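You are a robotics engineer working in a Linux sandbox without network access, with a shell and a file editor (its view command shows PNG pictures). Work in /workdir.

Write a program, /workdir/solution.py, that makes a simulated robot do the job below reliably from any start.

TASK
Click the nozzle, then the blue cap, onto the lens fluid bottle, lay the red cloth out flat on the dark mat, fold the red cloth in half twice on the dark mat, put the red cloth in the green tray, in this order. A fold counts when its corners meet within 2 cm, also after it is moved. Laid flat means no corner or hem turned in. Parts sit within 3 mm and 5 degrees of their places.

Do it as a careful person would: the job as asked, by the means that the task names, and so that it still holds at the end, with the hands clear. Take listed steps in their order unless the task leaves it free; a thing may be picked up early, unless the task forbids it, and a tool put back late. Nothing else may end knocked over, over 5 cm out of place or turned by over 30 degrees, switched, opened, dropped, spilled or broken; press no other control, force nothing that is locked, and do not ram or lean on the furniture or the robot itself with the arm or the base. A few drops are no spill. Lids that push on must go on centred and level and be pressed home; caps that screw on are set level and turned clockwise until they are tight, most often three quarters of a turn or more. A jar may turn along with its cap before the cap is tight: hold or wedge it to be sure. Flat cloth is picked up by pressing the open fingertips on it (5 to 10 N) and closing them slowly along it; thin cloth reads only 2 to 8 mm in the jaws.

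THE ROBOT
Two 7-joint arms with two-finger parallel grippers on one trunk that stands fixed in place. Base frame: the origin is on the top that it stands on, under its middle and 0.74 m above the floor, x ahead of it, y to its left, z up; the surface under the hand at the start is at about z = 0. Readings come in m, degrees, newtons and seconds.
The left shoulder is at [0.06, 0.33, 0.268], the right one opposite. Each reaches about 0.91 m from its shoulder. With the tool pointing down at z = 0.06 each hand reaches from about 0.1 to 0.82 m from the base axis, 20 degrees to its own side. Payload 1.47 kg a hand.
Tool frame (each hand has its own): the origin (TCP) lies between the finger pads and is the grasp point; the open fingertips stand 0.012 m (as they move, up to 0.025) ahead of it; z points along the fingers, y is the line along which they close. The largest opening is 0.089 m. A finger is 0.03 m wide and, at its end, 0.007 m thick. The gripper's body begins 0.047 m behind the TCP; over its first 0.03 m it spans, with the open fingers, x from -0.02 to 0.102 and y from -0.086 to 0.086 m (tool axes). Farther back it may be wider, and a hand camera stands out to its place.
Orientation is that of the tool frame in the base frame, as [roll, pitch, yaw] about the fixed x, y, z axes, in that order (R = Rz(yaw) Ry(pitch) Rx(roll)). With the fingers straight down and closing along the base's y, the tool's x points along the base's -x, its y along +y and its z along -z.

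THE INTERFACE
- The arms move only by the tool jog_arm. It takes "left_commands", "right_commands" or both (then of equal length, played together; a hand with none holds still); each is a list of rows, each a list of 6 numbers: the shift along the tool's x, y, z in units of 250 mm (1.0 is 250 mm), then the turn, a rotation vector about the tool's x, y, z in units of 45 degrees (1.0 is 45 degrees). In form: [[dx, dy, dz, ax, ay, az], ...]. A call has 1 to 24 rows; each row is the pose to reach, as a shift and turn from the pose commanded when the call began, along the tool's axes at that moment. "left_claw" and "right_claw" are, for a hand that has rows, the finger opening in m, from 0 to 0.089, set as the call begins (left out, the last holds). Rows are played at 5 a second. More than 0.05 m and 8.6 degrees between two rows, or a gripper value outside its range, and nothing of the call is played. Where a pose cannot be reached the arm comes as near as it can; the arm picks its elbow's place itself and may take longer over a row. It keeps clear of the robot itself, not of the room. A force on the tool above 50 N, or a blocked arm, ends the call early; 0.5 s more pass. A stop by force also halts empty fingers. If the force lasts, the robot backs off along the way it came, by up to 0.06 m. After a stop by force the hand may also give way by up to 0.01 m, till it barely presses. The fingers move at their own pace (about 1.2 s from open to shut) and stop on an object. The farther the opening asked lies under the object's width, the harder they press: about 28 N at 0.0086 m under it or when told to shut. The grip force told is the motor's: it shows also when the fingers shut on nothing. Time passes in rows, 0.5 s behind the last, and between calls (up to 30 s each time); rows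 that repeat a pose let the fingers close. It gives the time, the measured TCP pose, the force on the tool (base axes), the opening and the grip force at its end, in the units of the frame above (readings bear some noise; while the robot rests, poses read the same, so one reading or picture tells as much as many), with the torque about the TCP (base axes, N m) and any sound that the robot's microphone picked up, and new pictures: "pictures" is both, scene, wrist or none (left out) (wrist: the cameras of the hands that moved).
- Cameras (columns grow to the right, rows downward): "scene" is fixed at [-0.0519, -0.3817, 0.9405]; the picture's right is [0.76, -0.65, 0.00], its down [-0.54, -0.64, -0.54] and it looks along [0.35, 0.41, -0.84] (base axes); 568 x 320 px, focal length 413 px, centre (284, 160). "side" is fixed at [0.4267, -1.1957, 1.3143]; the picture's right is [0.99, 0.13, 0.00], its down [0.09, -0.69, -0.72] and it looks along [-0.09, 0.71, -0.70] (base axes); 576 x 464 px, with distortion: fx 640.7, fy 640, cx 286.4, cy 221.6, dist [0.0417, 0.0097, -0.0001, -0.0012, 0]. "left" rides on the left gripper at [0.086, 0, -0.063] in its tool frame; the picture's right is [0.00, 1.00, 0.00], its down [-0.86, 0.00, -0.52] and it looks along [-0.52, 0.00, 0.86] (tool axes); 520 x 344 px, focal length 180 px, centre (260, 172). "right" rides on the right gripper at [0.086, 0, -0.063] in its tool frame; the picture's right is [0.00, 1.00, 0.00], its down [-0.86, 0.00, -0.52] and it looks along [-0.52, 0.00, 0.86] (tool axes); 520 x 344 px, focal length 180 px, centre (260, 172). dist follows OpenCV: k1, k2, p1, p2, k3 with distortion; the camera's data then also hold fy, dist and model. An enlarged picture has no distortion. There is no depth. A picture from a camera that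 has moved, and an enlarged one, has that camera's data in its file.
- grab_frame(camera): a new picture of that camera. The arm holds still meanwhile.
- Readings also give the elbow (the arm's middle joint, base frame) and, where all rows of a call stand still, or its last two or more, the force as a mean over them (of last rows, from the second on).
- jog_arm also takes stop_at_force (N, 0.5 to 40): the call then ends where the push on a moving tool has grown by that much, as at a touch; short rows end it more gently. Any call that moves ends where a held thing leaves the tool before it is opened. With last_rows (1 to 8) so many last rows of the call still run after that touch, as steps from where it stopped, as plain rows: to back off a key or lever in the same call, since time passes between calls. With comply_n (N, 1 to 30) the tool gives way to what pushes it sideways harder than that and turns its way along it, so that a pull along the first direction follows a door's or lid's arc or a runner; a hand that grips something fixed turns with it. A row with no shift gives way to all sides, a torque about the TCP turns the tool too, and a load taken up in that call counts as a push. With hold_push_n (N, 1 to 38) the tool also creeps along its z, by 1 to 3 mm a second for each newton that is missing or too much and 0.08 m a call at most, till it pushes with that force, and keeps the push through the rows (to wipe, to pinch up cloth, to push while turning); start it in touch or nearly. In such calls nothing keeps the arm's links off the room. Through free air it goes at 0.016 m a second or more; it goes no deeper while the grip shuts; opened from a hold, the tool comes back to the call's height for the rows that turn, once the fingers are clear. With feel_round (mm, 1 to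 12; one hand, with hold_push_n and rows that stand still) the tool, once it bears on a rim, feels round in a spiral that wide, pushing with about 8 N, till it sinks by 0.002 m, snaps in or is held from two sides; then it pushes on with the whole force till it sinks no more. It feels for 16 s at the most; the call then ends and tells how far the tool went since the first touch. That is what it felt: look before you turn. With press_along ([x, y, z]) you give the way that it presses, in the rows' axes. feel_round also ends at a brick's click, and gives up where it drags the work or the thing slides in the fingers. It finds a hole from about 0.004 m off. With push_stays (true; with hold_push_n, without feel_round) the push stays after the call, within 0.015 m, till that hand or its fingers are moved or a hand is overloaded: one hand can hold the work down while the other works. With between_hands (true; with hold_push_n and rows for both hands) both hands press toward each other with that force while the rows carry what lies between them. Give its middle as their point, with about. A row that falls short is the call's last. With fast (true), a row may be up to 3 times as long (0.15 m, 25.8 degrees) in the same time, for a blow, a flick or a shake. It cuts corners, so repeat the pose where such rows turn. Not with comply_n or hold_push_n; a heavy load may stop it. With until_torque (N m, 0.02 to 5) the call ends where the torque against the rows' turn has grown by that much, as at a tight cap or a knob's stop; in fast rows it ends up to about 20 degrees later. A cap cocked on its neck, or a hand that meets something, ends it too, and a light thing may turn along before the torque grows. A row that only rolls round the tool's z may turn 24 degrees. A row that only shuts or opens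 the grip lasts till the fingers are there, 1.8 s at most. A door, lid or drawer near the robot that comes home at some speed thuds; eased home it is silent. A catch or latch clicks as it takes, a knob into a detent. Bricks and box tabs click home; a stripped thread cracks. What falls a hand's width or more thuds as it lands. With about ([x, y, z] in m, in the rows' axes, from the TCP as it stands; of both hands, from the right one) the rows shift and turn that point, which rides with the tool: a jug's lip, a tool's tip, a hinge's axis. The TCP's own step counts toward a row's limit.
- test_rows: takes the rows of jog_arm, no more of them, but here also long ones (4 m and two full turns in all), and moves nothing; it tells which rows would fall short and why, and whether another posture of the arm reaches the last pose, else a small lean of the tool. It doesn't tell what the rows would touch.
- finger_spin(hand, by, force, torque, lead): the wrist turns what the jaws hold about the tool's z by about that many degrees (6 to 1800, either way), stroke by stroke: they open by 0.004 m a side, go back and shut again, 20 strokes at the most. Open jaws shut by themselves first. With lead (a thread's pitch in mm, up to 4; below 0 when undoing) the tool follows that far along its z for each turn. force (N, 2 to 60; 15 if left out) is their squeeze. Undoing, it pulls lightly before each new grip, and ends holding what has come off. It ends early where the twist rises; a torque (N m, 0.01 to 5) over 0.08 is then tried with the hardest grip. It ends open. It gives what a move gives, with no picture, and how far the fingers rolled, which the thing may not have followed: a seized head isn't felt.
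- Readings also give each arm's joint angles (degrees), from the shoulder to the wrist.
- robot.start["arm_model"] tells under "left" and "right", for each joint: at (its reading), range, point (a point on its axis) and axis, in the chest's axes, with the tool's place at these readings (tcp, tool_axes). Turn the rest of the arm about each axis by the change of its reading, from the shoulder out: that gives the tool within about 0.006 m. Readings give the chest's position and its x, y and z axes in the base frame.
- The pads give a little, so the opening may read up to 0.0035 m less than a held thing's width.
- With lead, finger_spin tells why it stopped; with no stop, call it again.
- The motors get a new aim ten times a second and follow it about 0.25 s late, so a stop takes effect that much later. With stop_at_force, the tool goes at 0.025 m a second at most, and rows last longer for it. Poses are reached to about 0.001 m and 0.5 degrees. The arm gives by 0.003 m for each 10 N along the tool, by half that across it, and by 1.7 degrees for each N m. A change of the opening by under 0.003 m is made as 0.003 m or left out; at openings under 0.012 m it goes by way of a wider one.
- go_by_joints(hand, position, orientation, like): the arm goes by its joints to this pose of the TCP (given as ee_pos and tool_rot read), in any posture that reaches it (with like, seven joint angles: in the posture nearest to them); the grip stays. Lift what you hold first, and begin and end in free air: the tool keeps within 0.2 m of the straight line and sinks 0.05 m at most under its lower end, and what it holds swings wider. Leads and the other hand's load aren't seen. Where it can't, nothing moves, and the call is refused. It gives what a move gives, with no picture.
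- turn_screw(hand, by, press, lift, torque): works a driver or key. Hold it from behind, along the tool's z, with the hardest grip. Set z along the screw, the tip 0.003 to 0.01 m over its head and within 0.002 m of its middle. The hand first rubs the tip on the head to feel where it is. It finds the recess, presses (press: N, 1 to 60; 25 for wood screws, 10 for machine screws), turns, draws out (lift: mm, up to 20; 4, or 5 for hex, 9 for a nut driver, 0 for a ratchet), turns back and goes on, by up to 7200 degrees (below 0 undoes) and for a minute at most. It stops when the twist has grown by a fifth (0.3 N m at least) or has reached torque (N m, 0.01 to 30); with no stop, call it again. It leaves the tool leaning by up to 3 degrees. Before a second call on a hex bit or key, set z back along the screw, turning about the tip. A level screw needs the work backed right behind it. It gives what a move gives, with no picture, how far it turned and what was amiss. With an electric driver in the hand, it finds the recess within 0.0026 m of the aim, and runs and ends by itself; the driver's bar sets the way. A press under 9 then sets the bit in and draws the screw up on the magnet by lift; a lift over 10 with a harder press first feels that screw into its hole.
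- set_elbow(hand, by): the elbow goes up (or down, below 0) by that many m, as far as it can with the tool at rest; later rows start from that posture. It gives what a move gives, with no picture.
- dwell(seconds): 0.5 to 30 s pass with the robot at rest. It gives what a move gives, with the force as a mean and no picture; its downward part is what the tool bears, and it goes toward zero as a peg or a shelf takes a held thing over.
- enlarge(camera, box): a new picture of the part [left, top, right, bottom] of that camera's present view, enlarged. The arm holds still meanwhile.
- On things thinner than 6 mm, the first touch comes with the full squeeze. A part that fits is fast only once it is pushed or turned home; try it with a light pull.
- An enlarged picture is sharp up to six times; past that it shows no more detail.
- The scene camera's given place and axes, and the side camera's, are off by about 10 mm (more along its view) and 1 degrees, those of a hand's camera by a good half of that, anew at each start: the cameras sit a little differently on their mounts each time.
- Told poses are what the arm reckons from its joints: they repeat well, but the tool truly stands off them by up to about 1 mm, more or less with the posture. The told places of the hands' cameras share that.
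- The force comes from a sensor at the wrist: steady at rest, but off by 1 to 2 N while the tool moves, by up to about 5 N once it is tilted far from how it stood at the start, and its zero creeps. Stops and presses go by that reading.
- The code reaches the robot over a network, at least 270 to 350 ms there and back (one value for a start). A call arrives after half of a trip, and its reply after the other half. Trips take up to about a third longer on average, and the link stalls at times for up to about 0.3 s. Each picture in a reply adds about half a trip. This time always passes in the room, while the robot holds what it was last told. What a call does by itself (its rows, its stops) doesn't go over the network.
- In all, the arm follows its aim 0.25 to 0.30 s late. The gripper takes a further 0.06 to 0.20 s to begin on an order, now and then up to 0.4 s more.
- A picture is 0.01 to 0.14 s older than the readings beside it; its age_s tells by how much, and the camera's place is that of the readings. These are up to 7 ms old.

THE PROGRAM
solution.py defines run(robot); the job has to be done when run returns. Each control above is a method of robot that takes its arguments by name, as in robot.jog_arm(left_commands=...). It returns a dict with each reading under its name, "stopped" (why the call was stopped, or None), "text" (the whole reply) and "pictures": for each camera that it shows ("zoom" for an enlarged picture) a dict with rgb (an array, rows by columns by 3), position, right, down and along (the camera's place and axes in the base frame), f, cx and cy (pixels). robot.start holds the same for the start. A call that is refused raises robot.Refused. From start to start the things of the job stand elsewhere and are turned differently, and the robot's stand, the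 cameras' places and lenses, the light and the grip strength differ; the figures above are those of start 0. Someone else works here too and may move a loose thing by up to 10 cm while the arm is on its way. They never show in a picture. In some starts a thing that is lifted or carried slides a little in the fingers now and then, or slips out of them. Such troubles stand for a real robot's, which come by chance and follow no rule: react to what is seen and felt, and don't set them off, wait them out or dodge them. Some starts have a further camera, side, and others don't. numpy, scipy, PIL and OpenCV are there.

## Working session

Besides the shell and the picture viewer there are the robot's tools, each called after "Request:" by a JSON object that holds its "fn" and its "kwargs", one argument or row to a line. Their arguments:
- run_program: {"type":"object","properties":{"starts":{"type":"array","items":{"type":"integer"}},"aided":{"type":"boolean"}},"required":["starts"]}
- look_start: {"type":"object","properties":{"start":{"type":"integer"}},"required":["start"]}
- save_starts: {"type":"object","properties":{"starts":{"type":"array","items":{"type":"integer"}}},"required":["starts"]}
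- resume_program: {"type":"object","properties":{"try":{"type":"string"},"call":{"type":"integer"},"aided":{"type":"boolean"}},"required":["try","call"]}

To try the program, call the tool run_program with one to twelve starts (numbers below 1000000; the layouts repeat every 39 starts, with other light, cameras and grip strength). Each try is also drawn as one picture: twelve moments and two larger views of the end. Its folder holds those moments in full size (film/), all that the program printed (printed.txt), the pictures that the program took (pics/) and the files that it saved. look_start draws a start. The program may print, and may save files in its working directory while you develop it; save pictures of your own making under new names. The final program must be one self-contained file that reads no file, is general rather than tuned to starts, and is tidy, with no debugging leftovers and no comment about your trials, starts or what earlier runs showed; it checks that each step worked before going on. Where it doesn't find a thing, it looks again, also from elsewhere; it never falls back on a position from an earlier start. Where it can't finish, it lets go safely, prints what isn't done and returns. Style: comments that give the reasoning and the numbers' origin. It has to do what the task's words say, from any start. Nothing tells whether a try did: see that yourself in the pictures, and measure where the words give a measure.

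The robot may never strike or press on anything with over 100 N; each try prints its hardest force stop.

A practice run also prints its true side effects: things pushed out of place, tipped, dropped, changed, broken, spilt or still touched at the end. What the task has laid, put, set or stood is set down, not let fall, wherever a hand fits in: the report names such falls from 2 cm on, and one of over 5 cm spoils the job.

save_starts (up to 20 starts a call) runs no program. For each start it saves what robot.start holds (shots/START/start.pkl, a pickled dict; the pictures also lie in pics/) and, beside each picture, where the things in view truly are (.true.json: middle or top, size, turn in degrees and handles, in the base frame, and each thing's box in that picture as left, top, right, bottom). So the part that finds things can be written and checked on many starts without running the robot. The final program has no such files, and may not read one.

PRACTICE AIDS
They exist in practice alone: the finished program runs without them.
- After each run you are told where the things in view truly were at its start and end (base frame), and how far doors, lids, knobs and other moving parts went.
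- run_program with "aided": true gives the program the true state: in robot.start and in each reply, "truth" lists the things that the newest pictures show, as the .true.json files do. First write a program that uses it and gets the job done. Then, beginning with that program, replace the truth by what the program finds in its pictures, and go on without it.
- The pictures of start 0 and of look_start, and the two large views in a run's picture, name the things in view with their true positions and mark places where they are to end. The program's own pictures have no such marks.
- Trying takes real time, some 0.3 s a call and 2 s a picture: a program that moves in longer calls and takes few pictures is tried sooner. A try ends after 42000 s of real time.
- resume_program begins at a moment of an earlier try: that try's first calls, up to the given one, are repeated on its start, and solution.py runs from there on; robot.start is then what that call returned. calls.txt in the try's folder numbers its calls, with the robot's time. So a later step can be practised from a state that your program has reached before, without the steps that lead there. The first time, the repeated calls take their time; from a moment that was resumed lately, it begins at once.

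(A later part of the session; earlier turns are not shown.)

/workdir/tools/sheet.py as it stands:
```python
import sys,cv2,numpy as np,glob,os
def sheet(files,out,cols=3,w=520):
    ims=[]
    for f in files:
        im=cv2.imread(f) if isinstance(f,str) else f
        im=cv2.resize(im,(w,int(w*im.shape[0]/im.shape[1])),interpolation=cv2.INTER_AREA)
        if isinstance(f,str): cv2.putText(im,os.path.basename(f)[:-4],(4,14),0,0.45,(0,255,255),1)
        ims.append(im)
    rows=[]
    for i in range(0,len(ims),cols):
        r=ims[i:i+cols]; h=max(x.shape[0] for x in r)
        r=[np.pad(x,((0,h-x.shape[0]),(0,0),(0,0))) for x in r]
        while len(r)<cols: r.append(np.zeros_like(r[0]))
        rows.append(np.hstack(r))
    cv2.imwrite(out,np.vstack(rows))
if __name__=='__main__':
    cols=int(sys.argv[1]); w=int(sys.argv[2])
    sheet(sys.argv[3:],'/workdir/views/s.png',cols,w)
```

```bash
cd /workdir && cat dev/motion.py dev/vision.py
```

```text
import cv2
import numpy as np
from scipy import ndimage, optimize
from scipy.spatial.transform import Rotation

HANDS = ("left", "right")
OTHER = {"left": "right", "right": "left"}
SHOULDER = {"left": np.array([0.06, 0.33, 0.268]), "right": np.array([0.06, -0.33, 0.268])}
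ROW_TIME = 0.2      # rows are played at 5 a second
MAX_ROWS = 24       # rows in one call
OPEN = 0.089        # largest opening of the jaws


class Failed(Exception):
    """A step did not work; the message says which."""


def unit(v):
    v = np.asarray(v, float)
    return v / max(np.linalg.norm(v), 1e-12)


def dist(a, b):
    return float(np.linalg.norm(np.subtract(a, b)))


def azimuth(v):
    return float(np.degrees(np.arctan2(v[1], v[0])))


def heading(degrees):
    return np.array([np.cos(np.radians(degrees)), np.sin(np.radians(degrees))])


def left_of(v):
    return np.array([-v[1], v[0]])


def wrap(degrees, period=360.0):
    return (degrees + period / 2) % period - period / 2


class Pose:
    """A pose of the tool: the TCP, the azimuth of the camera's side (yaw), and a lean.

    The yaw is not wrapped, so it also says which way round the wrist has to turn. The lean is a
    level vector, in degrees, toward which the fingers point away from straight down.
    """

    def __init__(self, xy, z, yaw, lean=(0.0, 0.0)):
        self.p = np.array([xy[0], xy[1], z], float)
        self.yaw = float(yaw)
        self.lean = np.array(lean, float)

    @property
    def xy(self):
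        return self.p[:2]

    @property
    def z(self):
        return self.p[2]

    @property
    def R(self):
        tip = Rotation.from_rotvec([self.lean[1], -self.lean[0], 0.0], degrees=True)
        return (tip * Rotation.from_euler("xyz", [180, 0, self.yaw], degrees=True)).as_matrix()

    @staticmethod
    def from_matrix(p, R, yaw_near):
        lean = unit(R[:2, 2]) * np.degrees(np.arccos(np.clip(-R[2, 2], -1, 1)))
        upright = Rotation.from_rotvec([-lean[1], lean[0], 0.0], degrees=True).as_matrix() @ R
        return Pose(p, p[2], yaw_near + wrap(azimuth(upright[:, 0]) - yaw_near), lean)

    def but(self, xy=None, z=None, yaw=None, lean=None):
        return Pose(self.xy if xy is None else xy, self.z if z is None else z,
                    self.yaw if yaw is None else yaw, self.lean if lean is None else lean)

    def toward(self, other, t):
        p = self.p + (other.p - self.p) * t
        return Pose(p, p[2], self.yaw + (other.yaw - self.yaw) * t,
                    self.lean + (other.lean - self.lean) * t)


def arm_azimuth(hand, xy):
    return azimuth(np.asarray(xy)[:2] - SHOULDER[hand][:2])


def arm_radius(hand, xy):
    return dist(np.asarray(xy)[:2], SHOULDER[hand][:2])


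def wrist_yaw(hand, xy, yaw, period=360.0):
    """The equal of this yaw that leaves the last joint nearest the middle of its range."""
    middle = arm_azimuth(hand, xy)
    return middle + wrap(yaw - middle, period)


def stretch(hand, pose):
    """Distance from shoulder to wrist centre (arm model: 0.247 m up the tool, 0.076 m inward)."""
    along = pose.R[:, 2]
    flange = pose.p - 0.247 * along - SHOULDER[hand]
    return float(np.linalg.norm(flange - 0.076 * unit(flange - along * (flange @ along))))


def within_reach(hand, pose):
    """The pose, leant outward as far as the arm needs (it spans 0.649 m; 0.62 leaves some bend)."""
    outward = heading(arm_azimuth(hand, pose.xy))
    for lean in range(0, 70, 2):
        leant = pose.but(lean=pose.lean + outward * lean)
        if stretch(hand, leant) < 0.62:
            break
    return leant


class Arms:
    """The robot's two arms, moved in base coordinates."""

    def __init__(self, robot):
        self.robot = robot
        self.reading = robot.start
        self.aim = {hand: self.measured(hand) for hand in HANDS}
        self.pushed = set()

    def note(self, reply):
        if "left_ee_pos" in reply:
            self.reading = reply
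        return reply

    def measured(self, hand):
        p = np.array(self.reading[hand + "_ee_pos"], float)
        R = Rotation.from_euler("xyz", self.reading[hand + "_tool_rot"], degrees=True).as_matrix()
        # The last joint tells which turn the wrist is on; the two arms are mirror images.
        joint = self.reading[hand + "_joint angles"][6]
        return Pose.from_matrix(p, R, arm_azimuth(hand, p) + (joint if hand == "left" else -joint))

    def opening(self, hand):
        return self.reading[hand + "_grip_width"]

    def force(self, hand):
        return np.array(self.reading[hand + "_contact_force"], float)

    def rows(self, hand, poses):
        p, R = self.aim[hand].p, self.aim[hand].R
        return [[*map(float, R.T @ (pose.p - p) / 0.25),
                 *map(float, Rotation.from_matrix(R.T @ pose.R).as_rotvec(degrees=True) / 45)]
                for pose in poses]

    def play(self, paths, claw=None, **options):
        """Play equally long lists of poses, one a row. True if they were all reached."""
        for first in range(0, len(next(iter(paths.values()))), MAX_ROWS):
            call = dict(options)
            for hand, path in paths.items():
                call[hand + "_commands"] = self.rows(hand, path[first:first + MAX_ROWS])
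                if claw is not None and first == 0:
                    call[hand + "_claw"] = float(claw[hand] if isinstance(claw, dict) else claw)
            reply = self.note(self.robot.jog_arm(**call))
            cut = bool(reply["stopped"]) or "out of reach" in reply["text"]
            for hand, path in paths.items():
                # A held push leaves the commanded pose deeper than the tool, by an untold amount;
                # the two agree again once the tool has been moved into free air.
                last = path[first:first + MAX_ROWS][-1]
                if "hold_push_n" in options:
                    self.pushed.add(hand)
                    last = self.measured(hand)
                elif hand in self.pushed and last.z > self.aim[hand].z + 0.01:
                    self.pushed.remove(hand)
                    last = self.measured(hand)
                self.aim[hand] = self.measured(hand) if cut else last
            if cut:
                return False
        return True

    def move(self, goals, speed=0.22, turn=40.0, rest=0, **options):
        """Go through poses (a pose or a list for each hand) in straight lines, the hands in step."""
        goals = {hand: goal if isinstance(goal, list) else [goal] for hand, goal in goals.items()}
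        paths = {hand: [self.aim[hand]] for hand in goals}
        for leg in zip(*goals.values()):
            starts = [path[-1] for path in paths.values()]
            seconds = max(max(dist(a.p, b.p) / speed, (abs(a.yaw - b.yaw) + dist(a.lean, b.lean)) / turn)
                          for a, b in zip(starts, leg))
            count = max(1, int(np.ceil(seconds / ROW_TIME)))
            for path, a, b in zip(paths.values(), starts, leg):
                path += [a.toward(b, step / count) for step in range(1, count + 1)]
        return self.play({hand: path[1:] + path[-1:] * rest for hand, path in paths.items()}, **options)

    def stay(self, hands, rows=1, **options):
        return self.play({hand: [self.aim[hand]] * rows for hand in hands}, **options)

CAMERA_IN_TOOL = np.array([0.086, 0.0, -0.063])


class Picture:
    """A picture and its camera; the mount's error (turn, then shift, in camera axes) is taken out."""

    def __init__(self, data, mount=np.zeros(6)):
        self.data = data
        self.rgb = data["rgb"]
        told = np.stack([data["right"], data["down"], data["along"]], axis=1).astype(float)
        told = Rotation.from_matrix(told).as_matrix()
        self.axes = told @ Rotation.from_rotvec(mount[:3]).as_matrix()
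        self.position = np.asarray(data["position"], float) + told @ mount[3:]
        self.f = float(data["f"])
        # The told centre counts from the picture's edge, array indices from the first pixel's middle.
        self.centre = np.array([data["cx"], data["cy"]], float) - 0.5

    def project(self, points):
        local = (np.asarray(points, float) - self.position) @ self.axes
        return self.centre + self.f * local[..., :2] / np.maximum(local[..., 2:], 1e-4)

    def ray(self, pixels):
        flat = (np.asarray(pixels, float) - self.centre) / self.f
        return np.concatenate([flat, np.ones_like(flat[..., :1])], axis=-1) @ self.axes.T

    def on_plane(self, pixels, z):
        """Where the rays of these pixels meet the level plane at height z (x and y)."""
        ray = self.ray(pixels)
        return self.position[:2] + ray[..., :2] * (z - self.position[2]) / ray[..., 2:]

    def shows(self, pixels, margin=1):
        height, width = self.rgb.shape[:2]
        return ((pixels[..., 0] >= margin) & (pixels[..., 0] <= width - 1 - margin)
                & (pixels[..., 1] >= margin) & (pixels[..., 1] <= height - 1 - margin))

    def clear_of_fingers(self, pixels):
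        """False for the wedge low in a hand camera's view that the open fingers can cover."""
        flat = (pixels - self.centre) / self.f
        u, v = np.abs(flat[..., 0]), flat[..., 1]
        return (v < 0.19) | ((u < 0.33) & (v < 0.6))

    def sample(self, pixels):
        """Colours (floats) at these pixels; black outside the picture."""
        shape = pixels.shape[:-1]
        flat = pixels.reshape(-1, 2)
        planes = [ndimage.map_coordinates(self.rgb[..., k], [flat[:, 1], flat[:, 0]], order=1, output=float)
                  for k in range(3)]
        return np.stack(planes, axis=-1).reshape(*shape, 3)


def at_height(xy, z):
    xy = np.asarray(xy, float)
    return np.concatenate([xy, np.full_like(xy[..., :1], z)], axis=-1)


class Plan:
    """A picture redrawn as seen from straight above, for things at height z; columns run along x."""

    def __init__(self, picture, low, high, step, z=0.0):
        self.low, self.step = np.asarray(low, float), step
        x, y = np.meshgrid(np.arange(low[0], high[0], step), np.arange(low[1], high[1], step))
        pixels = picture.project(at_height(np.stack([x, y], axis=-1), z))
        self.seen = picture.shows(pixels) & picture.clear_of_fingers(pixels)
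        self.rgb = cv2.remap(picture.rgb.astype(np.float32), pixels.astype(np.float32), None, cv2.INTER_LINEAR)

    def place(self, cells):
        return self.low + np.asarray(cells, float) * self.step

    def cell(self, xy):
        return (np.asarray(xy, float) - self.low) / self.step


def camera_over(hand, xy, height, yaw, lean=15.0):
    """The pose that puts the hand's camera over xy.

    The camera looks 31 degrees toward the fingers; with a lean of 15 degrees it sees about 29
    degrees to either side of straight down before the picture ends or the fingers begin.
    """
    pose = Pose(xy, height, wrist_yaw(hand, xy, yaw), heading(yaw) * lean)
    p = pose.p - pose.R @ CAMERA_IN_TOOL
    return pose.but(xy=p, z=p[2])


class Rectangle:
    """A rectangle on the table: its middle, the azimuth of its first axis and its two sizes."""

    def __init__(self, middle, yaw, size):
        self.middle, self.yaw, self.size = np.array(middle, float), float(yaw), np.array(size, float)
        self.axes = np.array([heading(yaw), heading(yaw + 90)])

    @staticmethod
    def around(points):
        middle, size, yaw = cv2.minAreaRect((np.asarray(points) * 1000).astype(np.float32))
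        quarter_turns = round(yaw / 90)
        return Rectangle(np.array(middle) / 1000, yaw - 90 * quarter_turns,
                         np.roll(size, quarter_turns) / 1000)

    def corners(self):
        """Counterclockwise."""
        return self.middle + np.array([[1, 1], [-1, 1], [-1, -1], [1, -1]]) * self.size / 2 @ self.axes

    def outside(self, xy):
        """How far a point lies outside (below 0: inside)."""
        over = np.abs((np.asarray(xy) - self.middle) @ self.axes.T) - self.size / 2
        return np.linalg.norm(np.maximum(over, 0), axis=-1) + np.minimum(over.max(axis=-1), 0)


def warmth(rgb):
    """Red against blue, free of brightness: about 0.1 on the wooden table, below 0 on the mat."""
    return (rgb[..., 0] - rgb[..., 2]) / (rgb.sum(axis=-1) + 10)


def greenness(rgb):
    return (rgb[..., 1] - np.maximum(rgb[..., 0], rgb[..., 2])) / (rgb.sum(axis=-1) + 10)


def redness(rgb):
    return (rgb[..., 0] - np.maximum(rgb[..., 1], rgb[..., 2])) / (rgb.sum(axis=-1) + 10)


def disc(radius):
    return cv2.getStructuringElement(cv2.MORPH_ELLIPSE, (2 * radius + 1, 2 * radius + 1))


def blobs(mask):
    """The connected parts of a mask, the largest first."""
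    count, labels, stats, _ = cv2.connectedComponentsWithStats(mask.astype(np.uint8), connectivity=4)
    for label in 1 + np.argsort(-stats[1:, cv2.CC_STAT_AREA]):
        yield labels == label


def outline(mask):
    contours, _ = cv2.findContours(mask.astype(np.uint8), cv2.RETR_EXTERNAL, cv2.CHAIN_APPROX_NONE)
    return max(contours, key=len)[:, 0].astype(float)


def find_mat(pictures):
    """The mat, roughly: the largest patch in front of the robot that is both dark and cool."""
    plans = [Plan(picture, (0.05, -0.35), (0.75, 0.65), 0.004) for picture in pictures]
    votes = np.zeros(plans[0].seen.shape)
    for plan in plans:
        rgb = cv2.GaussianBlur(plan.rgb, (0, 0), 1)
        plain = plan.seen & (greenness(rgb) < 0.05) & (redness(rgb) < 0.15)
        level = np.clip(128 + 500 * warmth(rgb), 0, 255).astype(np.uint8)
        cool = level <= cv2.threshold(level[plain], 0, 255, cv2.THRESH_OTSU)[0]
        dark = rgb.mean(axis=-1) < 1.8 * np.median(rgb.mean(axis=-1)[plain & cool])
        votes += np.where(plain & cool & dark, 1, -1) * plan.seen
    patch = next(blobs(cv2.morphologyEx((votes > 0).astype(np.uint8), cv2.MORPH_OPEN, disc(5))), None)
    if patch is None or patch.sum() * 0.004 ** 2 < 0.08:
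        return None
    return Rectangle.around(plans[0].place(outline(patch)))


def mat_edge_pixels(picture, mat, reach):
    """Pixels on the mat's four edges, searched up to `reach` to either side of where they should be."""
    corners, pixels, sides = mat.corners(), [], []
    offsets = np.arange(-reach - 0.008, reach + 0.008, 0.0005)
    for side in range(4):
        a, b = corners[side], corners[(side + 1) % 4]
        outward = -left_of(unit(b - a))
        for share in np.linspace(0.04, 0.96, 36):
            line = picture.project(at_height(a + (b - a) * share + offsets[:, None] * outward, 0.0))
            if not np.all(picture.shows(line, 3) & picture.clear_of_fingers(line)):
                continue
            rgb = picture.sample(line)
            inner, outer = rgb[:8].mean(axis=0), rgb[-8:].mean(axis=0)
            if not 0.08 < warmth(outer) - warmth(inner) < 0.3 or outer.sum() < 1.15 * inner.sum():
                continue
            # The edge is where the colour has gone half the way from the mat's to the table's.
            part = (rgb - inner) @ (outer - inner) / np.sum((outer - inner) ** 2)
            k = int(np.argmax(part > 0.5))
            if np.abs(rgb - inner - part[:, None] * (outer - inner)).max() > 0.2 * np.linalg.norm(outer - inner) \
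                    or part[k:].min() < 0.45 or k == 0:
                continue
            pixels.append(line[k - 1] + (line[k] - line[k - 1]) * (0.5 - part[k - 1]) / (part[k] - part[k - 1]))
            sides.append(side)
    return np.reshape(pixels, (-1, 2)), np.array(sides, int)


def calibrate(views, mat):
    """Fit both hand cameras' mount errors, and the mat, to the mat's edges in (hand, picture) views.

    Seen with the wrist turned different ways, the edges only agree when the mounts are right.
    """
    def unpack(x):
        return {"left": x[:6], "right": x[6:12]}, Rectangle(x[12:14], np.degrees(x[14]), x[15:17])

    def residuals(x, edges):
        mounts, rectangle = unpack(x)
        # The mounts are told to be good to some 0.6 degrees and 6 mm.
        parts = [x[:12] / np.tile([0.01, 0.01, 0.01, 0.006, 0.006, 0.006], 2)]
        for (hand, data), (pixels, sides) in zip(views, edges):
            ends = Picture(data, mounts[hand]).project(at_height(rectangle.corners(), 0.0))
            along = np.roll(ends, -1, axis=0) - ends
            across = along[:, ::-1] * [1, -1] / np.linalg.norm(along, axis=1, keepdims=True)
            parts.append(np.sum((pixels - ends[sides]) * across[sides], axis=1) / 0.4)
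        return np.concatenate(parts)

    x = np.concatenate([np.zeros(12), mat.middle, [np.radians(mat.yaw)], mat.size])
    for reach in (0.025, 0.008, 0.003):
        mounts, mat = unpack(x)
        edges = [mat_edge_pixels(Picture(data, mounts[hand]), mat, reach) for hand, data in views]
        fit = optimize.least_squares(residuals, x, args=(edges,), loss="soft_l1", x_scale=0.01)
        x = fit.x
    mounts, mat = unpack(x)
    return mounts, mat, float(np.median(np.abs(fit.fun[12:])) * 0.4), [len(sides) for _, sides in edges]
```

```bash
cd /workdir && cat dev/space.py dev/clothsee.py dev/devtools.py dev/xbase.py
```

```text
def body(hand, pose):
    """Balls (x, y, z, radius) that cover the arm at this pose, with its elbow up.

    The hand's sizes are those told for the gripper and its camera; upper arm (0.298 m) and forearm
    (0.351 m) come from the arm model.
    """
    R, shoulder = pose.R, SHOULDER[hand]
    own = np.array([[0, 0, 0.005, 0.025], [0, 0.055, -0.055, 0.032], [0, -0.055, -0.055, 0.032],
                    [0.075, 0.025, -0.075, 0.035], [0.075, -0.025, -0.075, 0.035],
                    [0, 0, -0.09, 0.05], [0, 0, -0.14, 0.05], [0, 0, -0.19, 0.05], [0, 0, -0.25, 0.055]])
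    flange = pose.p - 0.247 * R[:, 2] - shoulder
    wrist = flange - 0.076 * unit(flange - R[:, 2] * (flange @ R[:, 2]))
    span = np.linalg.norm(wrist)
    along = (0.298 ** 2 - 0.351 ** 2 + span ** 2) / (2 * span)
    up = unit(np.array([0, 0, span ** 2]) - wrist * wrist[2])
    elbow = wrist / span * along + up * np.sqrt(max(0.298 ** 2 - along ** 2, 0))
    links = np.vstack([np.linspace(wrist, elbow, 7), np.linspace(elbow, 0 * elbow, 6)[1:]]) + shoulder
    return np.vstack([np.c_[pose.p + own[:, :3] @ R.T, own[:, 3]], np.c_[links, np.full(len(links), 0.06)]])


def gap(balls, others):
    between = np.linalg.norm(balls[:, None, :3] - others[None, :, :3], axis=2)
    return float((between - balls[:, None, 3] - others[None, :, 3]).min())


def post(xy, height, radius):
    return np.array([[xy[0], xy[1], z, radius] for z in np.arange(0, height + 0.001, radius)])


class Room:
    """What is known of the table: the mat, the tray and the places of the small things."""

    def __init__(self):
        self.mat = self.tray = None
        self.things = {}

    def margin(self, poses):
        """The least room, in m, that the hands at these poses have; below 0 they can't be there."""
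        balls = {hand: body(hand, pose) for hand, pose in poses.items()}
        room = [gap(*balls.values())] if len(balls) == 2 else []
        for hand, pose in poses.items():
            own = balls[hand]
            room += [0.64 - stretch(hand, pose) + 0.01, arm_radius(hand, pose.xy) - 0.16,
                     (168 - abs(pose.yaw - arm_azimuth(hand, pose.xy))) / 1000,
                     # Window and wall stand close behind the mat: stay within 8 cm of its far edge.
                     self.mat.middle[0] + self.mat.size[0] / 2 + 0.08 - (own[:, 0] + own[:, 3]).max(),
                     gap(own[:9], np.vstack([post((0, 0), 0.6, 0.035), post(SHOULDER[hand], 0.27, 0.065)]))]
            if "bottle" in self.things:
                room.append(gap(own, post(self.things["bottle"], 0.08, 0.026)) - 0.01)
            if pose.z < 0.055:
                room.append(self.tray.outside(pose.xy) - 0.025)
        return min(room)

SIDE = 0.30     # the cloth is a square of about this side


class Tip:
    """A point where the cloth's outline turns outward sharply."""

    def __init__(self, shape, index):
        line, count = shape.line, len(shape.line)
        self.index = index
        fits = []
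        for way in (1, -1):
            arm = line[(index + way * np.arange(3, 15)) % count]
            middle = arm.mean(axis=0)
            _, spread, axes = np.linalg.svd(arm - middle)
            fits.append((middle, axes[0] * np.sign(axes[0] @ (arm[-1] - arm[0])), spread[1] / np.sqrt(len(arm))))
        (p, a, bend_a), (q, b, bend_b) = fits
        self.arms = (a, b)
        self.angle = float(np.degrees(np.arccos(np.clip(a @ b, -1, 1))))
        self.inward = unit(a + b + 0.01 * left_of(a - b))
        self.xy = line[index]
        apex = p + a * np.linalg.lstsq(np.c_[a, -b], q - p, rcond=None)[0][0]
        self.blunt = dist(apex, self.xy)
        self.bend = max(bend_a, bend_b)
        if self.blunt < 0.005:
            self.xy = apex


class Shape:
    """The cloth as one picture shows it from above."""

    def __init__(self, plan, mask):
        self.plan, self.mask = plan, mask
        self.area = mask.sum() * plan.step ** 2
        self.middle = plan.place(np.argwhere(mask).mean(axis=0)[::-1])
        raw = ndimage.gaussian_filter1d(plan.place(outline(mask)), 1.2, axis=0, mode="wrap")
        if cv2.contourArea(raw.astype(np.float32), oriented=True) < 0:
            raw = raw[::-1]
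        raw = np.vstack([raw, raw[:1]])
        run = np.r_[0, np.cumsum(np.linalg.norm(np.diff(raw, axis=0), axis=1))]
        # The outline runs counterclockwise with a point every 2 mm.
        self.line = np.stack([np.interp(np.arange(0, run[-1], 0.002), run, raw[:, k]) for k in (0, 1)], axis=1)
        ahead, behind = np.roll(self.line, -7, axis=0) - self.line, self.line - np.roll(self.line, 7, axis=0)
        turn = np.degrees(np.arctan2(behind[:, 0] * ahead[:, 1] - behind[:, 1] * ahead[:, 0],
                                     np.sum(behind * ahead, axis=1)))
        peaks = (turn > 35) & (turn == ndimage.maximum_filter1d(turn, 15, mode="wrap"))
        self.tips = [Tip(self, index) for index in np.flatnonzero(peaks)]

    def depth(self, xy):
        """How far inside the outline a point lies (below 0: outside)."""
        return cv2.pointPolygonTest((self.line * 1000).astype(np.float32), tuple(np.asarray(xy) * 1000.0), True) / 1000


def find_cloth(picture, around, reach=0.3, step=0.001, z=0.002):
    """The largest red patch near a place, or None."""
    plan = Plan(picture, np.asarray(around) - reach, np.asarray(around) + reach, step, z)
    red = redness(cv2.GaussianBlur(plan.rgb, (0, 0), 0.7)) * plan.seen
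    core = next(blobs(cv2.morphologyEx((red > 0.2).astype(np.uint8), cv2.MORPH_OPEN, disc(2))), None)
    if core is None or core.sum() * step ** 2 < 0.004:
        return None
    mask = next(m for m in blobs(red > 0.5 * np.median(red[core])) if (m & core).any())
    return Shape(plan, ndimage.binary_fill_holes(mask))

# ---------------------------------------------------------------- dev only
import time, json, pickle, traceback
np.set_printoptions(precision=4, suppress=True, linewidth=200)
_LOG=open('log.txt','w'); _T0=time.time()
def LOG(*a): print(*a,file=_LOG,flush=True)
def extra(r):
    return ' / '.join(l for l in r['text'].split('\n') if not l.startswith(('time','left_','right_','chest')) and 'joints allow' not in l)
class Spy:
    """wraps robot: logs each call, keeps truth"""
    def __init__(s,robot):
        s._r=robot; s.start=robot.start; s.Refused=robot.Refused; s.truth={}; s.n=0; s._t(robot.start)
    def _t(s,r):
        for t in r.get('truth') or []: s.truth[t['name']]=t
    def __getattr__(s,name):
        f=getattr(s._r,name)
        def g(**kw):
            r=f(**kw); s._t(r); s.n+=1
            if name in ('jog_arm','go_by_joints','dwell','set_elbow'):
                hs=[h for h in HANDS if h+'_commands' in kw or kw.get('hand')==h] or HANDS
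                o={k:v for k,v in kw.items() if not k.endswith('commands')}
                LOG(f"  #{s.n} {name} t{r['time']} real{time.time()-_T0:.0f}",o,*[f"| {h[0]} n{len(kw.get(h+'_commands',[]))} {r[h+'_ee_pos']} F{r[h+'_contact_force']} w{r[h+'_grip_width']} g{r[h+'_grasp_force']}" for h in hs],extra(r)[:260])
            return r
        return g
def truecloth(a,tag=''):
    a.note(a.robot.grab_frame(camera='scene')) if 'red cloth' not in a.robot.truth or tag!='nopic' else None
    t=a.robot.truth['red cloth']; LOG(tag,'CLOTH',t['own_corners'],'open',t['lies_open'],'top',t['top_z']); return np.array(t['own_corners'])
def project(pic,P):
    d=np.asarray(P,float)-pic['position']; z=d@pic['along']
    return np.stack([pic['cx']+pic['f']*(d@pic['right'])/z, pic['cy']+pic['f']*(d@pic['down'])/z],-1)
def snap(a,cam,P=None,zoom=1,name=None):
    pic=a.note(a.robot.grab_frame(camera=cam))['pictures'][cam]
    if P is not None:
        u,v=project(pic,P); H,W=pic['rgb'].shape[:2]; w,h=W/zoom,H/zoom
        l=np.clip(u-w/2,0,W-w); t=np.clip(v-h/2,0,H-h)
        pic=a.robot.enlarge(camera=cam,box=[int(l),int(t),int(l+w),int(t+h)])['pictures']['zoom']
    if name: cv2.imwrite(f'v_{name}.png',pic['rgb'][:,:,::-1])
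    return pic
def variant(robot):
    return int(abs(robot.start['right_ee_pos'][0]*1e4+robot.start['left_ee_pos'][1]*1e4))
PARK={'left':Pose((0.25,0.50),0.30,-20),'right':Pose((0.33,-0.25),0.28,0)}
FAST=dict(speed=0.3,turn=80,fast=True,rest=2)
rng=np.random.default_rng(0); DATA=[]
def frame(a,h,mount): return Picture(a.note(a.robot.grab_frame(camera=h))['pictures'][h],mount)
def zoom(a,h,pic,pts,mount,pad=8):
    px=pic.project(pts); lo=np.maximum(px.min(0)-pad,0); hi=np.minimum(px.max(0)+pad,[520,344])
    return Picture(a.robot.enlarge(camera=h,box=[int(lo[0]),int(lo[1]),int(hi[0]),int(hi[1])])['pictures']['zoom'],mount)
def survey(a):
    pics=[]
    def shot(h,xy,z,yaw):
        a.move({h:camera_over(h,xy,z,yaw)},**FAST); pics.append((h,a.note(a.robot.grab_frame(camera=h))['pictures'][h]))
    shot('right',(0.36,0.0),0.36,-80); shot('right',(0.26,-0.03),0.40,10); shot('right',(0.28,0.03),0.42,100)
    a.move({'right':PARK['right']},**FAST)
    shot('left',(0.38,0.18),0.45,0); shot('left',(0.36,0.12),0.36,-100); shot('left',(0.38,0.25),0.40,90)
    a.move({'left':PARK['left']},**FAST)
    mat=find_mat([Picture(p) for _,p in pics]); m,mat,res,_=calibrate(pics,mat); return m,mat
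class X: pass
def look(a,S,h,c,tag):
    goal={h:camera_over(h,c,0.42,arm_azimuth(h,c)+(20 if h=='left' else -20))}
    a.move({'left':a.aim['left'].but(z=max(0.2,a.aim['left'].z)),OTHER[h]:PARK[OTHER[h]]} if h=='left' else {'left':PARK['left']},claw=OPEN,**FAST); a.move(goal,claw=OPEN,**FAST)
    pic=frame(a,h,S.m[h]); t=a.robot.truth['red cloth']; sh=find_cloth(pic,c,0.35,0.002)
    z=zoom(a,h,pic,at_height(sh.line,0.002),S.m[h]); sh=find_cloth(z,sh.middle,0.26)
    C=np.array(t['own_corners'])
    for tip in sh.tips:
        d=np.linalg.norm(C[:,:2]-tip.xy,axis=1); tip.k=int(np.argmin(d)) if d.min()<0.011 else None
    LOG('LOOK',tag,z.rgb.shape,'area %.2f'%(sh.area/SIDE**2),'open',t['lies_open'],'top',t['top_z'],C.tolist(),[(tp.k,round(tp.angle)) for tp in sh.tips])
    DATA.append(dict(tag=tag,pic=z.data,mount=S.m[h],truth=t,mid=sh.middle)); pickle.dump(DATA,open('data.pkl','wb'))
    im=np.ascontiguousarray(np.clip(sh.plan.rgb,0,255).astype(np.uint8)[:,:,::-1])
    for q in C: cv2.circle(im,tuple(sh.plan.cell(q[:2]).astype(int)),3,(0,255,255),-1)
    sh.im=im; sh.tag=tag; sh.C=C; sh.open=t['lies_open']; cv2.imwrite(f'v_{tag}.png',im[::-1])
    return sh
def mark(sh,pts):
    for p in pts: cv2.circle(sh.im,tuple(sh.plan.cell(p).astype(int)),8,(255,255,0),2)
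    cv2.imwrite(f'v_{sh.tag}.png',sh.im[::-1])
```

```bash
cd /workdir && cat dev/x6.py dev/r6.py; cat tools/grid.py tools/vs.py tools/ld.py
```

```text
def pinch(a,S,h,P,tag='',op=0.045,F=None,lift=0.05):
    F=F or S.F
    a.move({h:P.but(z=0.05)},claw=op)
    a.move({h:P.but(z=0.01)},speed=0.025,stop_at_force=3); z0=a.aim[h].z; st=lambda:(a.opening(h),a.reading[h+'_grasp_force'])
    a.stay([h],2,claw=0.0055,hold_push_n=F); r0=st()
    a.stay([h],1,claw=0.0); r1=st()
    a.move({h:a.aim[h].but(z=lift)},speed=0.1,rest=1); r2=st()
    LOG('PINCH',h,'F',F,tag,'z0 %.4f'%z0,r0,r1,r2)
    return r2[0]>0.0004 and r2[1]>2
def grip_for(tip,toward):
    """(xy, azimuth of ridge pointing outward)"""
    if 72<tip.angle<108:
        e1,e2=sorted(tip.arms,key=lambda e:-e@toward)
        return tip.xy+e2*0.030+e1*0.012, azimuth(-e1)
    s=0.027/np.tan(np.radians(np.clip(tip.angle,60,100)/2))+0.004
    return tip.xy+tip.inward*s, azimuth(-tip.inward)
def line_poses(mid,phi,w,z,yaws):
    return {h:within_reach(h,Pose(np.array(mid)+s*heading(phi)*w/2,z,yaws[h])) for h,s in (('left',1),('right',-1))}
def plan_pair(room,sh,A,B,S):
    best=None
    for L,R in ((A,B),(B,A)):
        tips={'left':L,'right':R}; G={h:grip_for(tips[h],unit(tips[OTHER[h]].xy-tips[h].xy)) for h in HANDS}; g={h:G[h][0] for h in HANDS}
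        phi=90+wrap(azimuth(g['left']-g['right'])-90); w=dist(*g.values()); mid=(g['left']+g['right'])/2
        if abs(phi-90)>115: continue
        way=1 if (mid-sh.middle)@heading(phi-90)>-0.02 else -1
        hang=np.array([0.225 if way>0 else room.mat.middle[0]+0.205,S.C[1]])
        for fl in (0,180):
          for fr in (0,180):
            yaws={h:wrist_yaw(h,g[h],G[h][1]+f) for h,f in (('left',fl),('right',fr))}
            P={h:within_reach(h,Pose(g[h],0.026,yaws[h])) for h in HANDS}
            if max(np.linalg.norm(p.lean) for p in P.values())>12: continue
            m=room.margin(P); end={h:np.clip(yaws[h]+90-phi,*( (-150,140) if h=='left' else (-105,190))) for h in HANDS}
            path=[]
            for t in np.linspace(0,1,5):
                path.append(line_poses(mid+(hang-mid)*t,phi+(90-phi)*t,w,0.14+0.24*min(1,t*2),{h:yaws[h]+(end[h]-yaws[h])*t for h in HANDS}))
                m=min(m,room.margin(path[-1]))
            sc=min(m,0.015)-0.00003*abs(phi-90)-0.002*(fl+fr)/180
            if m>0.002 and (best is None or sc>best[0]): best=(sc,P,tips,path,end,hang,way)
    return best
def release(a,hs,S,mode=0,out=None):
    if mode==0: a.stay(hs,claw=0.055)
    else:
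        a.stay(hs,2,hold_push_n=5)
        if mode==1: a.stay(hs,2,claw=0.055,hold_push_n=5)
        else: a.move({h:a.aim[h].but(xy=a.aim[h].xy+out*0.025) for h in hs},speed=0.03,rest=1,claw=0.055,hold_push_n=5)
    a.move({h:a.aim[h].but(z=0.14) for h in hs},speed=0.15,rest=1)
def fetch(a,S,room,sh,h,tip):
    g,yaw=grip_for(tip,heading(rng.random()*360)); mark(sh,[g]); opts=[within_reach(h,Pose(g,0.026,wrist_yaw(h,g,yaw+f))) for f in (0,180)]
    P=max(opts,key=lambda p:min(room.margin({h:p}),0.03)-abs(p.yaw-arm_azimuth(h,g))*1e-5)
    a.move({h:P.but(z=0.15)})
    if not pinch(a,S,h,P,f'true {tip.k} ang {tip.angle:.0f}'): return release(a,[h],S)
    lay_one(a,S,h)
def lay_one(a,S,h):
    P=a.aim[h].but(lean=(0,0)); d=heading(-80 if h=='right' else 80); st=S.C-d*0.19+(-0.03,0.03)
    a.move({h:[within_reach(h,p) for p in (P.but(z=0.25),P.but(z=0.48),P.but(xy=(P.xy+st)/2,z=0.48),P.but(xy=st,z=0.46))]},rest=5)
    a.move({h:[within_reach(h,P.but(xy=st+d*x,z=z)) for x,z in ((0.01,0.40),(0.33,0.06),(0.35,0.04))]},speed=0.15)
    release(a,[h],S)
def spread(a,S,room,sh,plan):
    _,P,tips,path,end,mid,way=plan; mark(sh,[p.xy for p in P.values()])
    a.move({'left':P['left'].but(z=0.15)},**FAST); a.move({'right':P['right'].but(z=0.15)},**FAST)
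    ok={h:pinch(a,S,h,P[h],f'true {tips[h].k} ang {tips[h].angle:.0f}') for h in HANDS}
    if not all(ok.values()): return release(a,HANDS,S)
    a.move({h:[p[h] for p in path] for h in HANDS})
    a.move(line_poses(mid,90,0.42,0.38,end),speed=0.025,stop_at_force=2)
    w=dist(a.aim['left'].xy,a.aim['right'].xy); f=a.force('left'); w-=0.005
    held=[h for h in HANDS if a.opening(h)>0.0004]
    if len(held)==1:
        o=OTHER[held[0]]; a.move({o:PARK[o]}); LOG('LOST',o); return lay_one(a,S,held[0])
    a.move(line_poses(mid,90,w,0.38,end),rest=5); snap(a,'scene'); C=np.array(a.robot.truth['red cloth']['own_corners'])
    mode=int(rng.integers(3))
    LOG('TAUT %.3f'%w,'way',way,'mode',mode,[(h,a.opening(h),int(np.argmin(np.linalg.norm(C-a.aim[h].p+(0,0,0.02),axis=1))),float(np.linalg.norm(C-a.aim[h].p+(0,0,0.02),axis=1).min().round(3))) for h in HANDS])
    x1=room.mat.middle[0]+0.17 if way>0 else max(room.mat.middle[0]-0.15,0.25); y=S.C[1]+max(0,w/2-0.14)
    path=[line_poses([x,y],90,w,z,end) for x,z in ((mid[0]+way*0.02,0.31),(x1-way*0.05,0.07),(x1,0.045),(x1-way*0.005,0.029))]
    a.move({h:[p[h] for p in path] for h in HANDS},speed=0.15)
    release(a,HANDS,S,mode if w<0.3 else 0,np.array([way,0]))
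    sh.note=f'w{w:.2f} way{way} m{mode}'; cv2.putText(sh.im,sh.note,(150,30),0,1.0,(255,255,255),2,bottomLeftOrigin=True); mark(sh,[])
def setup(robot):
    global rng
    a=Arms(Spy(robot)); T=a.robot.truth; S=X(); v=variant(robot); rng=np.random.default_rng(v)
    S.F=(6,9)[v%2]; LOG('PARAM',S.F)
    a.move(PARK,**FAST); S.m,mat=survey(a)
    room=Room(); room.mat=mat; room.tray=Rectangle(T['green tray']['centre'][:2],T['green tray']['yaw'],(0.222,0.222)); room.things['bottle']=np.array(T['lens fluid bottle']['centre'][:2])
    y=max(mat.middle[1]-0.06,0.1)
    while min(room.tray.outside(np.array([[mat.middle[0]+x,y-0.15] for x in np.linspace(-0.15,0.22,9)])))<0.035: y+=0.01
    S.C=np.array([mat.middle[0]+0.0,y]); LOG('C',S.C); pickle.dump((S.m,mat.middle,mat.yaw,mat.size,S.C),open('calib.pkl','wb'))
    return a,S,room
def flatten(a,S,room,n=6):
    T=a.robot.truth
    for it in range(n):
        snap(a,'scene'); c=np.array(T['red cloth']['centre'][:2]); h='right' if c[1]<room.mat.middle[1]-0.28 else 'left'
        if h=='left': c=(c+S.C)/2
        sh=look(a,S,h,c,f'{it}')
        if sh.open>0.97: LOG('FLAT at call',a.robot.n); return sh
        one=lambda t:(t.k is not None)*(1.0-(t.k is not None and sh.C[t.k,2]>0.004)*0.3)-min(abs(t.angle-90)/60,0.5)-t.blunt*20+rng.random()*0.1
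        if h=='right': fetch(a,S,room,sh,'right',max([t for t in sh.tips if arm_radius('right',t.xy)>0.2],key=one)); continue
        pairs=[]
        for i,A in enumerate(sh.tips):
            for B in sh.tips[:i]:
                d=dist(A.xy,B.xy)
                if d<0.15: continue
                adj=A.k is not None and B.k is not None and (A.k-B.k)%2==1
                pairs.append((one(A)+one(B)+adj*1.5+min(d,0.3)*4,A,B))
        for sc,A,B in sorted(pairs,key=lambda p:-p[0])[:6]:
            plan=plan_pair(room,sh,A,B,S); LOG('PAIR',round(sc,2),A.k,B.k,'d %.2f'%dist(A.xy,B.xy),plan and round(plan[0],3))
            if plan: spread(a,S,room,sh,plan); break
        else:
            tip=max(sh.tips,key=one); h='left' if arm_radius('left',tip.xy)>0.21 else 'right'
            if h=='right': a.move({'left':PARK['left']},**FAST)
            fetch(a,S,room,sh,h,tip)
    return look(a,S,'left',S.C,f'{n}')
def run(robot):
    a,S,room=setup(robot)
    flatten(a,S,room,7)
import sys,glob,cv2,os,numpy as np
# grid.py run pattern width [starts] : one row per start
rows=[]; w=int(sys.argv[3]); only=sys.argv[4].split(',') if len(sys.argv)>4 else None
for d in sorted(glob.glob(f'/workdir/runs/{sys.argv[1]}*'),key=lambda d:(len(d),d)):
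    s=d.split('start')[-1]
    if only and s not in only: continue
    r=[]
    for f in sorted(glob.glob(d+'/'+sys.argv[2])):
        im=cv2.imread(f); im=cv2.resize(im,(w,w*im.shape[0]//im.shape[1]),interpolation=cv2.INTER_AREA)
        cv2.putText(im,s+' '+os.path.basename(f)[2:-4],(4,14),0,0.45,(0,255,255),1); r.append(im)
    if r:
        h=max(x.shape[0] for x in r); rows.append(np.hstack([np.pad(x,((0,h-x.shape[0]),(0,0),(0,0))) for x in r]))
W=max(r.shape[1] for r in rows)
cv2.imwrite('/workdir/views/s.png',np.vstack([np.pad(r,((0,0),(0,W-r.shape[1]),(0,0))) for r in rows]))
import sys,glob,cv2,os
sys.path.insert(0,'/workdir/tools')
from sheet import sheet
# vs.py run pattern cols width
fs=[]
for d in sorted(glob.glob(f'/workdir/runs/{sys.argv[1]}*'),key=lambda d:(len(d),d)):
    for f in sorted(glob.glob(d+'/'+sys.argv[2])):
        im=cv2.imread(f); w=int(sys.argv[4]); im=cv2.resize(im,(w,w*im.shape[0]//im.shape[1]),interpolation=cv2.INTER_AREA)
        cv2.putText(im,d.split('start')[-1]+' '+os.path.basename(f)[:-4],(4,14),0,0.45,(0,255,255),1); fs.append(im)
sheet(fs,'/workdir/views/s.png',int(sys.argv[3]),int(sys.argv[4]))
import sys,glob,pickle,time,os
def load(*parts):
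    g={}
    for p in parts: exec(compile(open(f'/workdir/dev/{p}.py').read(),p,'exec'),g)
    g['np'].set_printoptions(precision=4,suppress=True,linewidth=200)
    return g
def runs(pre): return sorted(glob.glob(f'/workdir/runs/{pre}*'),key=lambda d:(d.split('/')[-1][:3],len(d),d))
```

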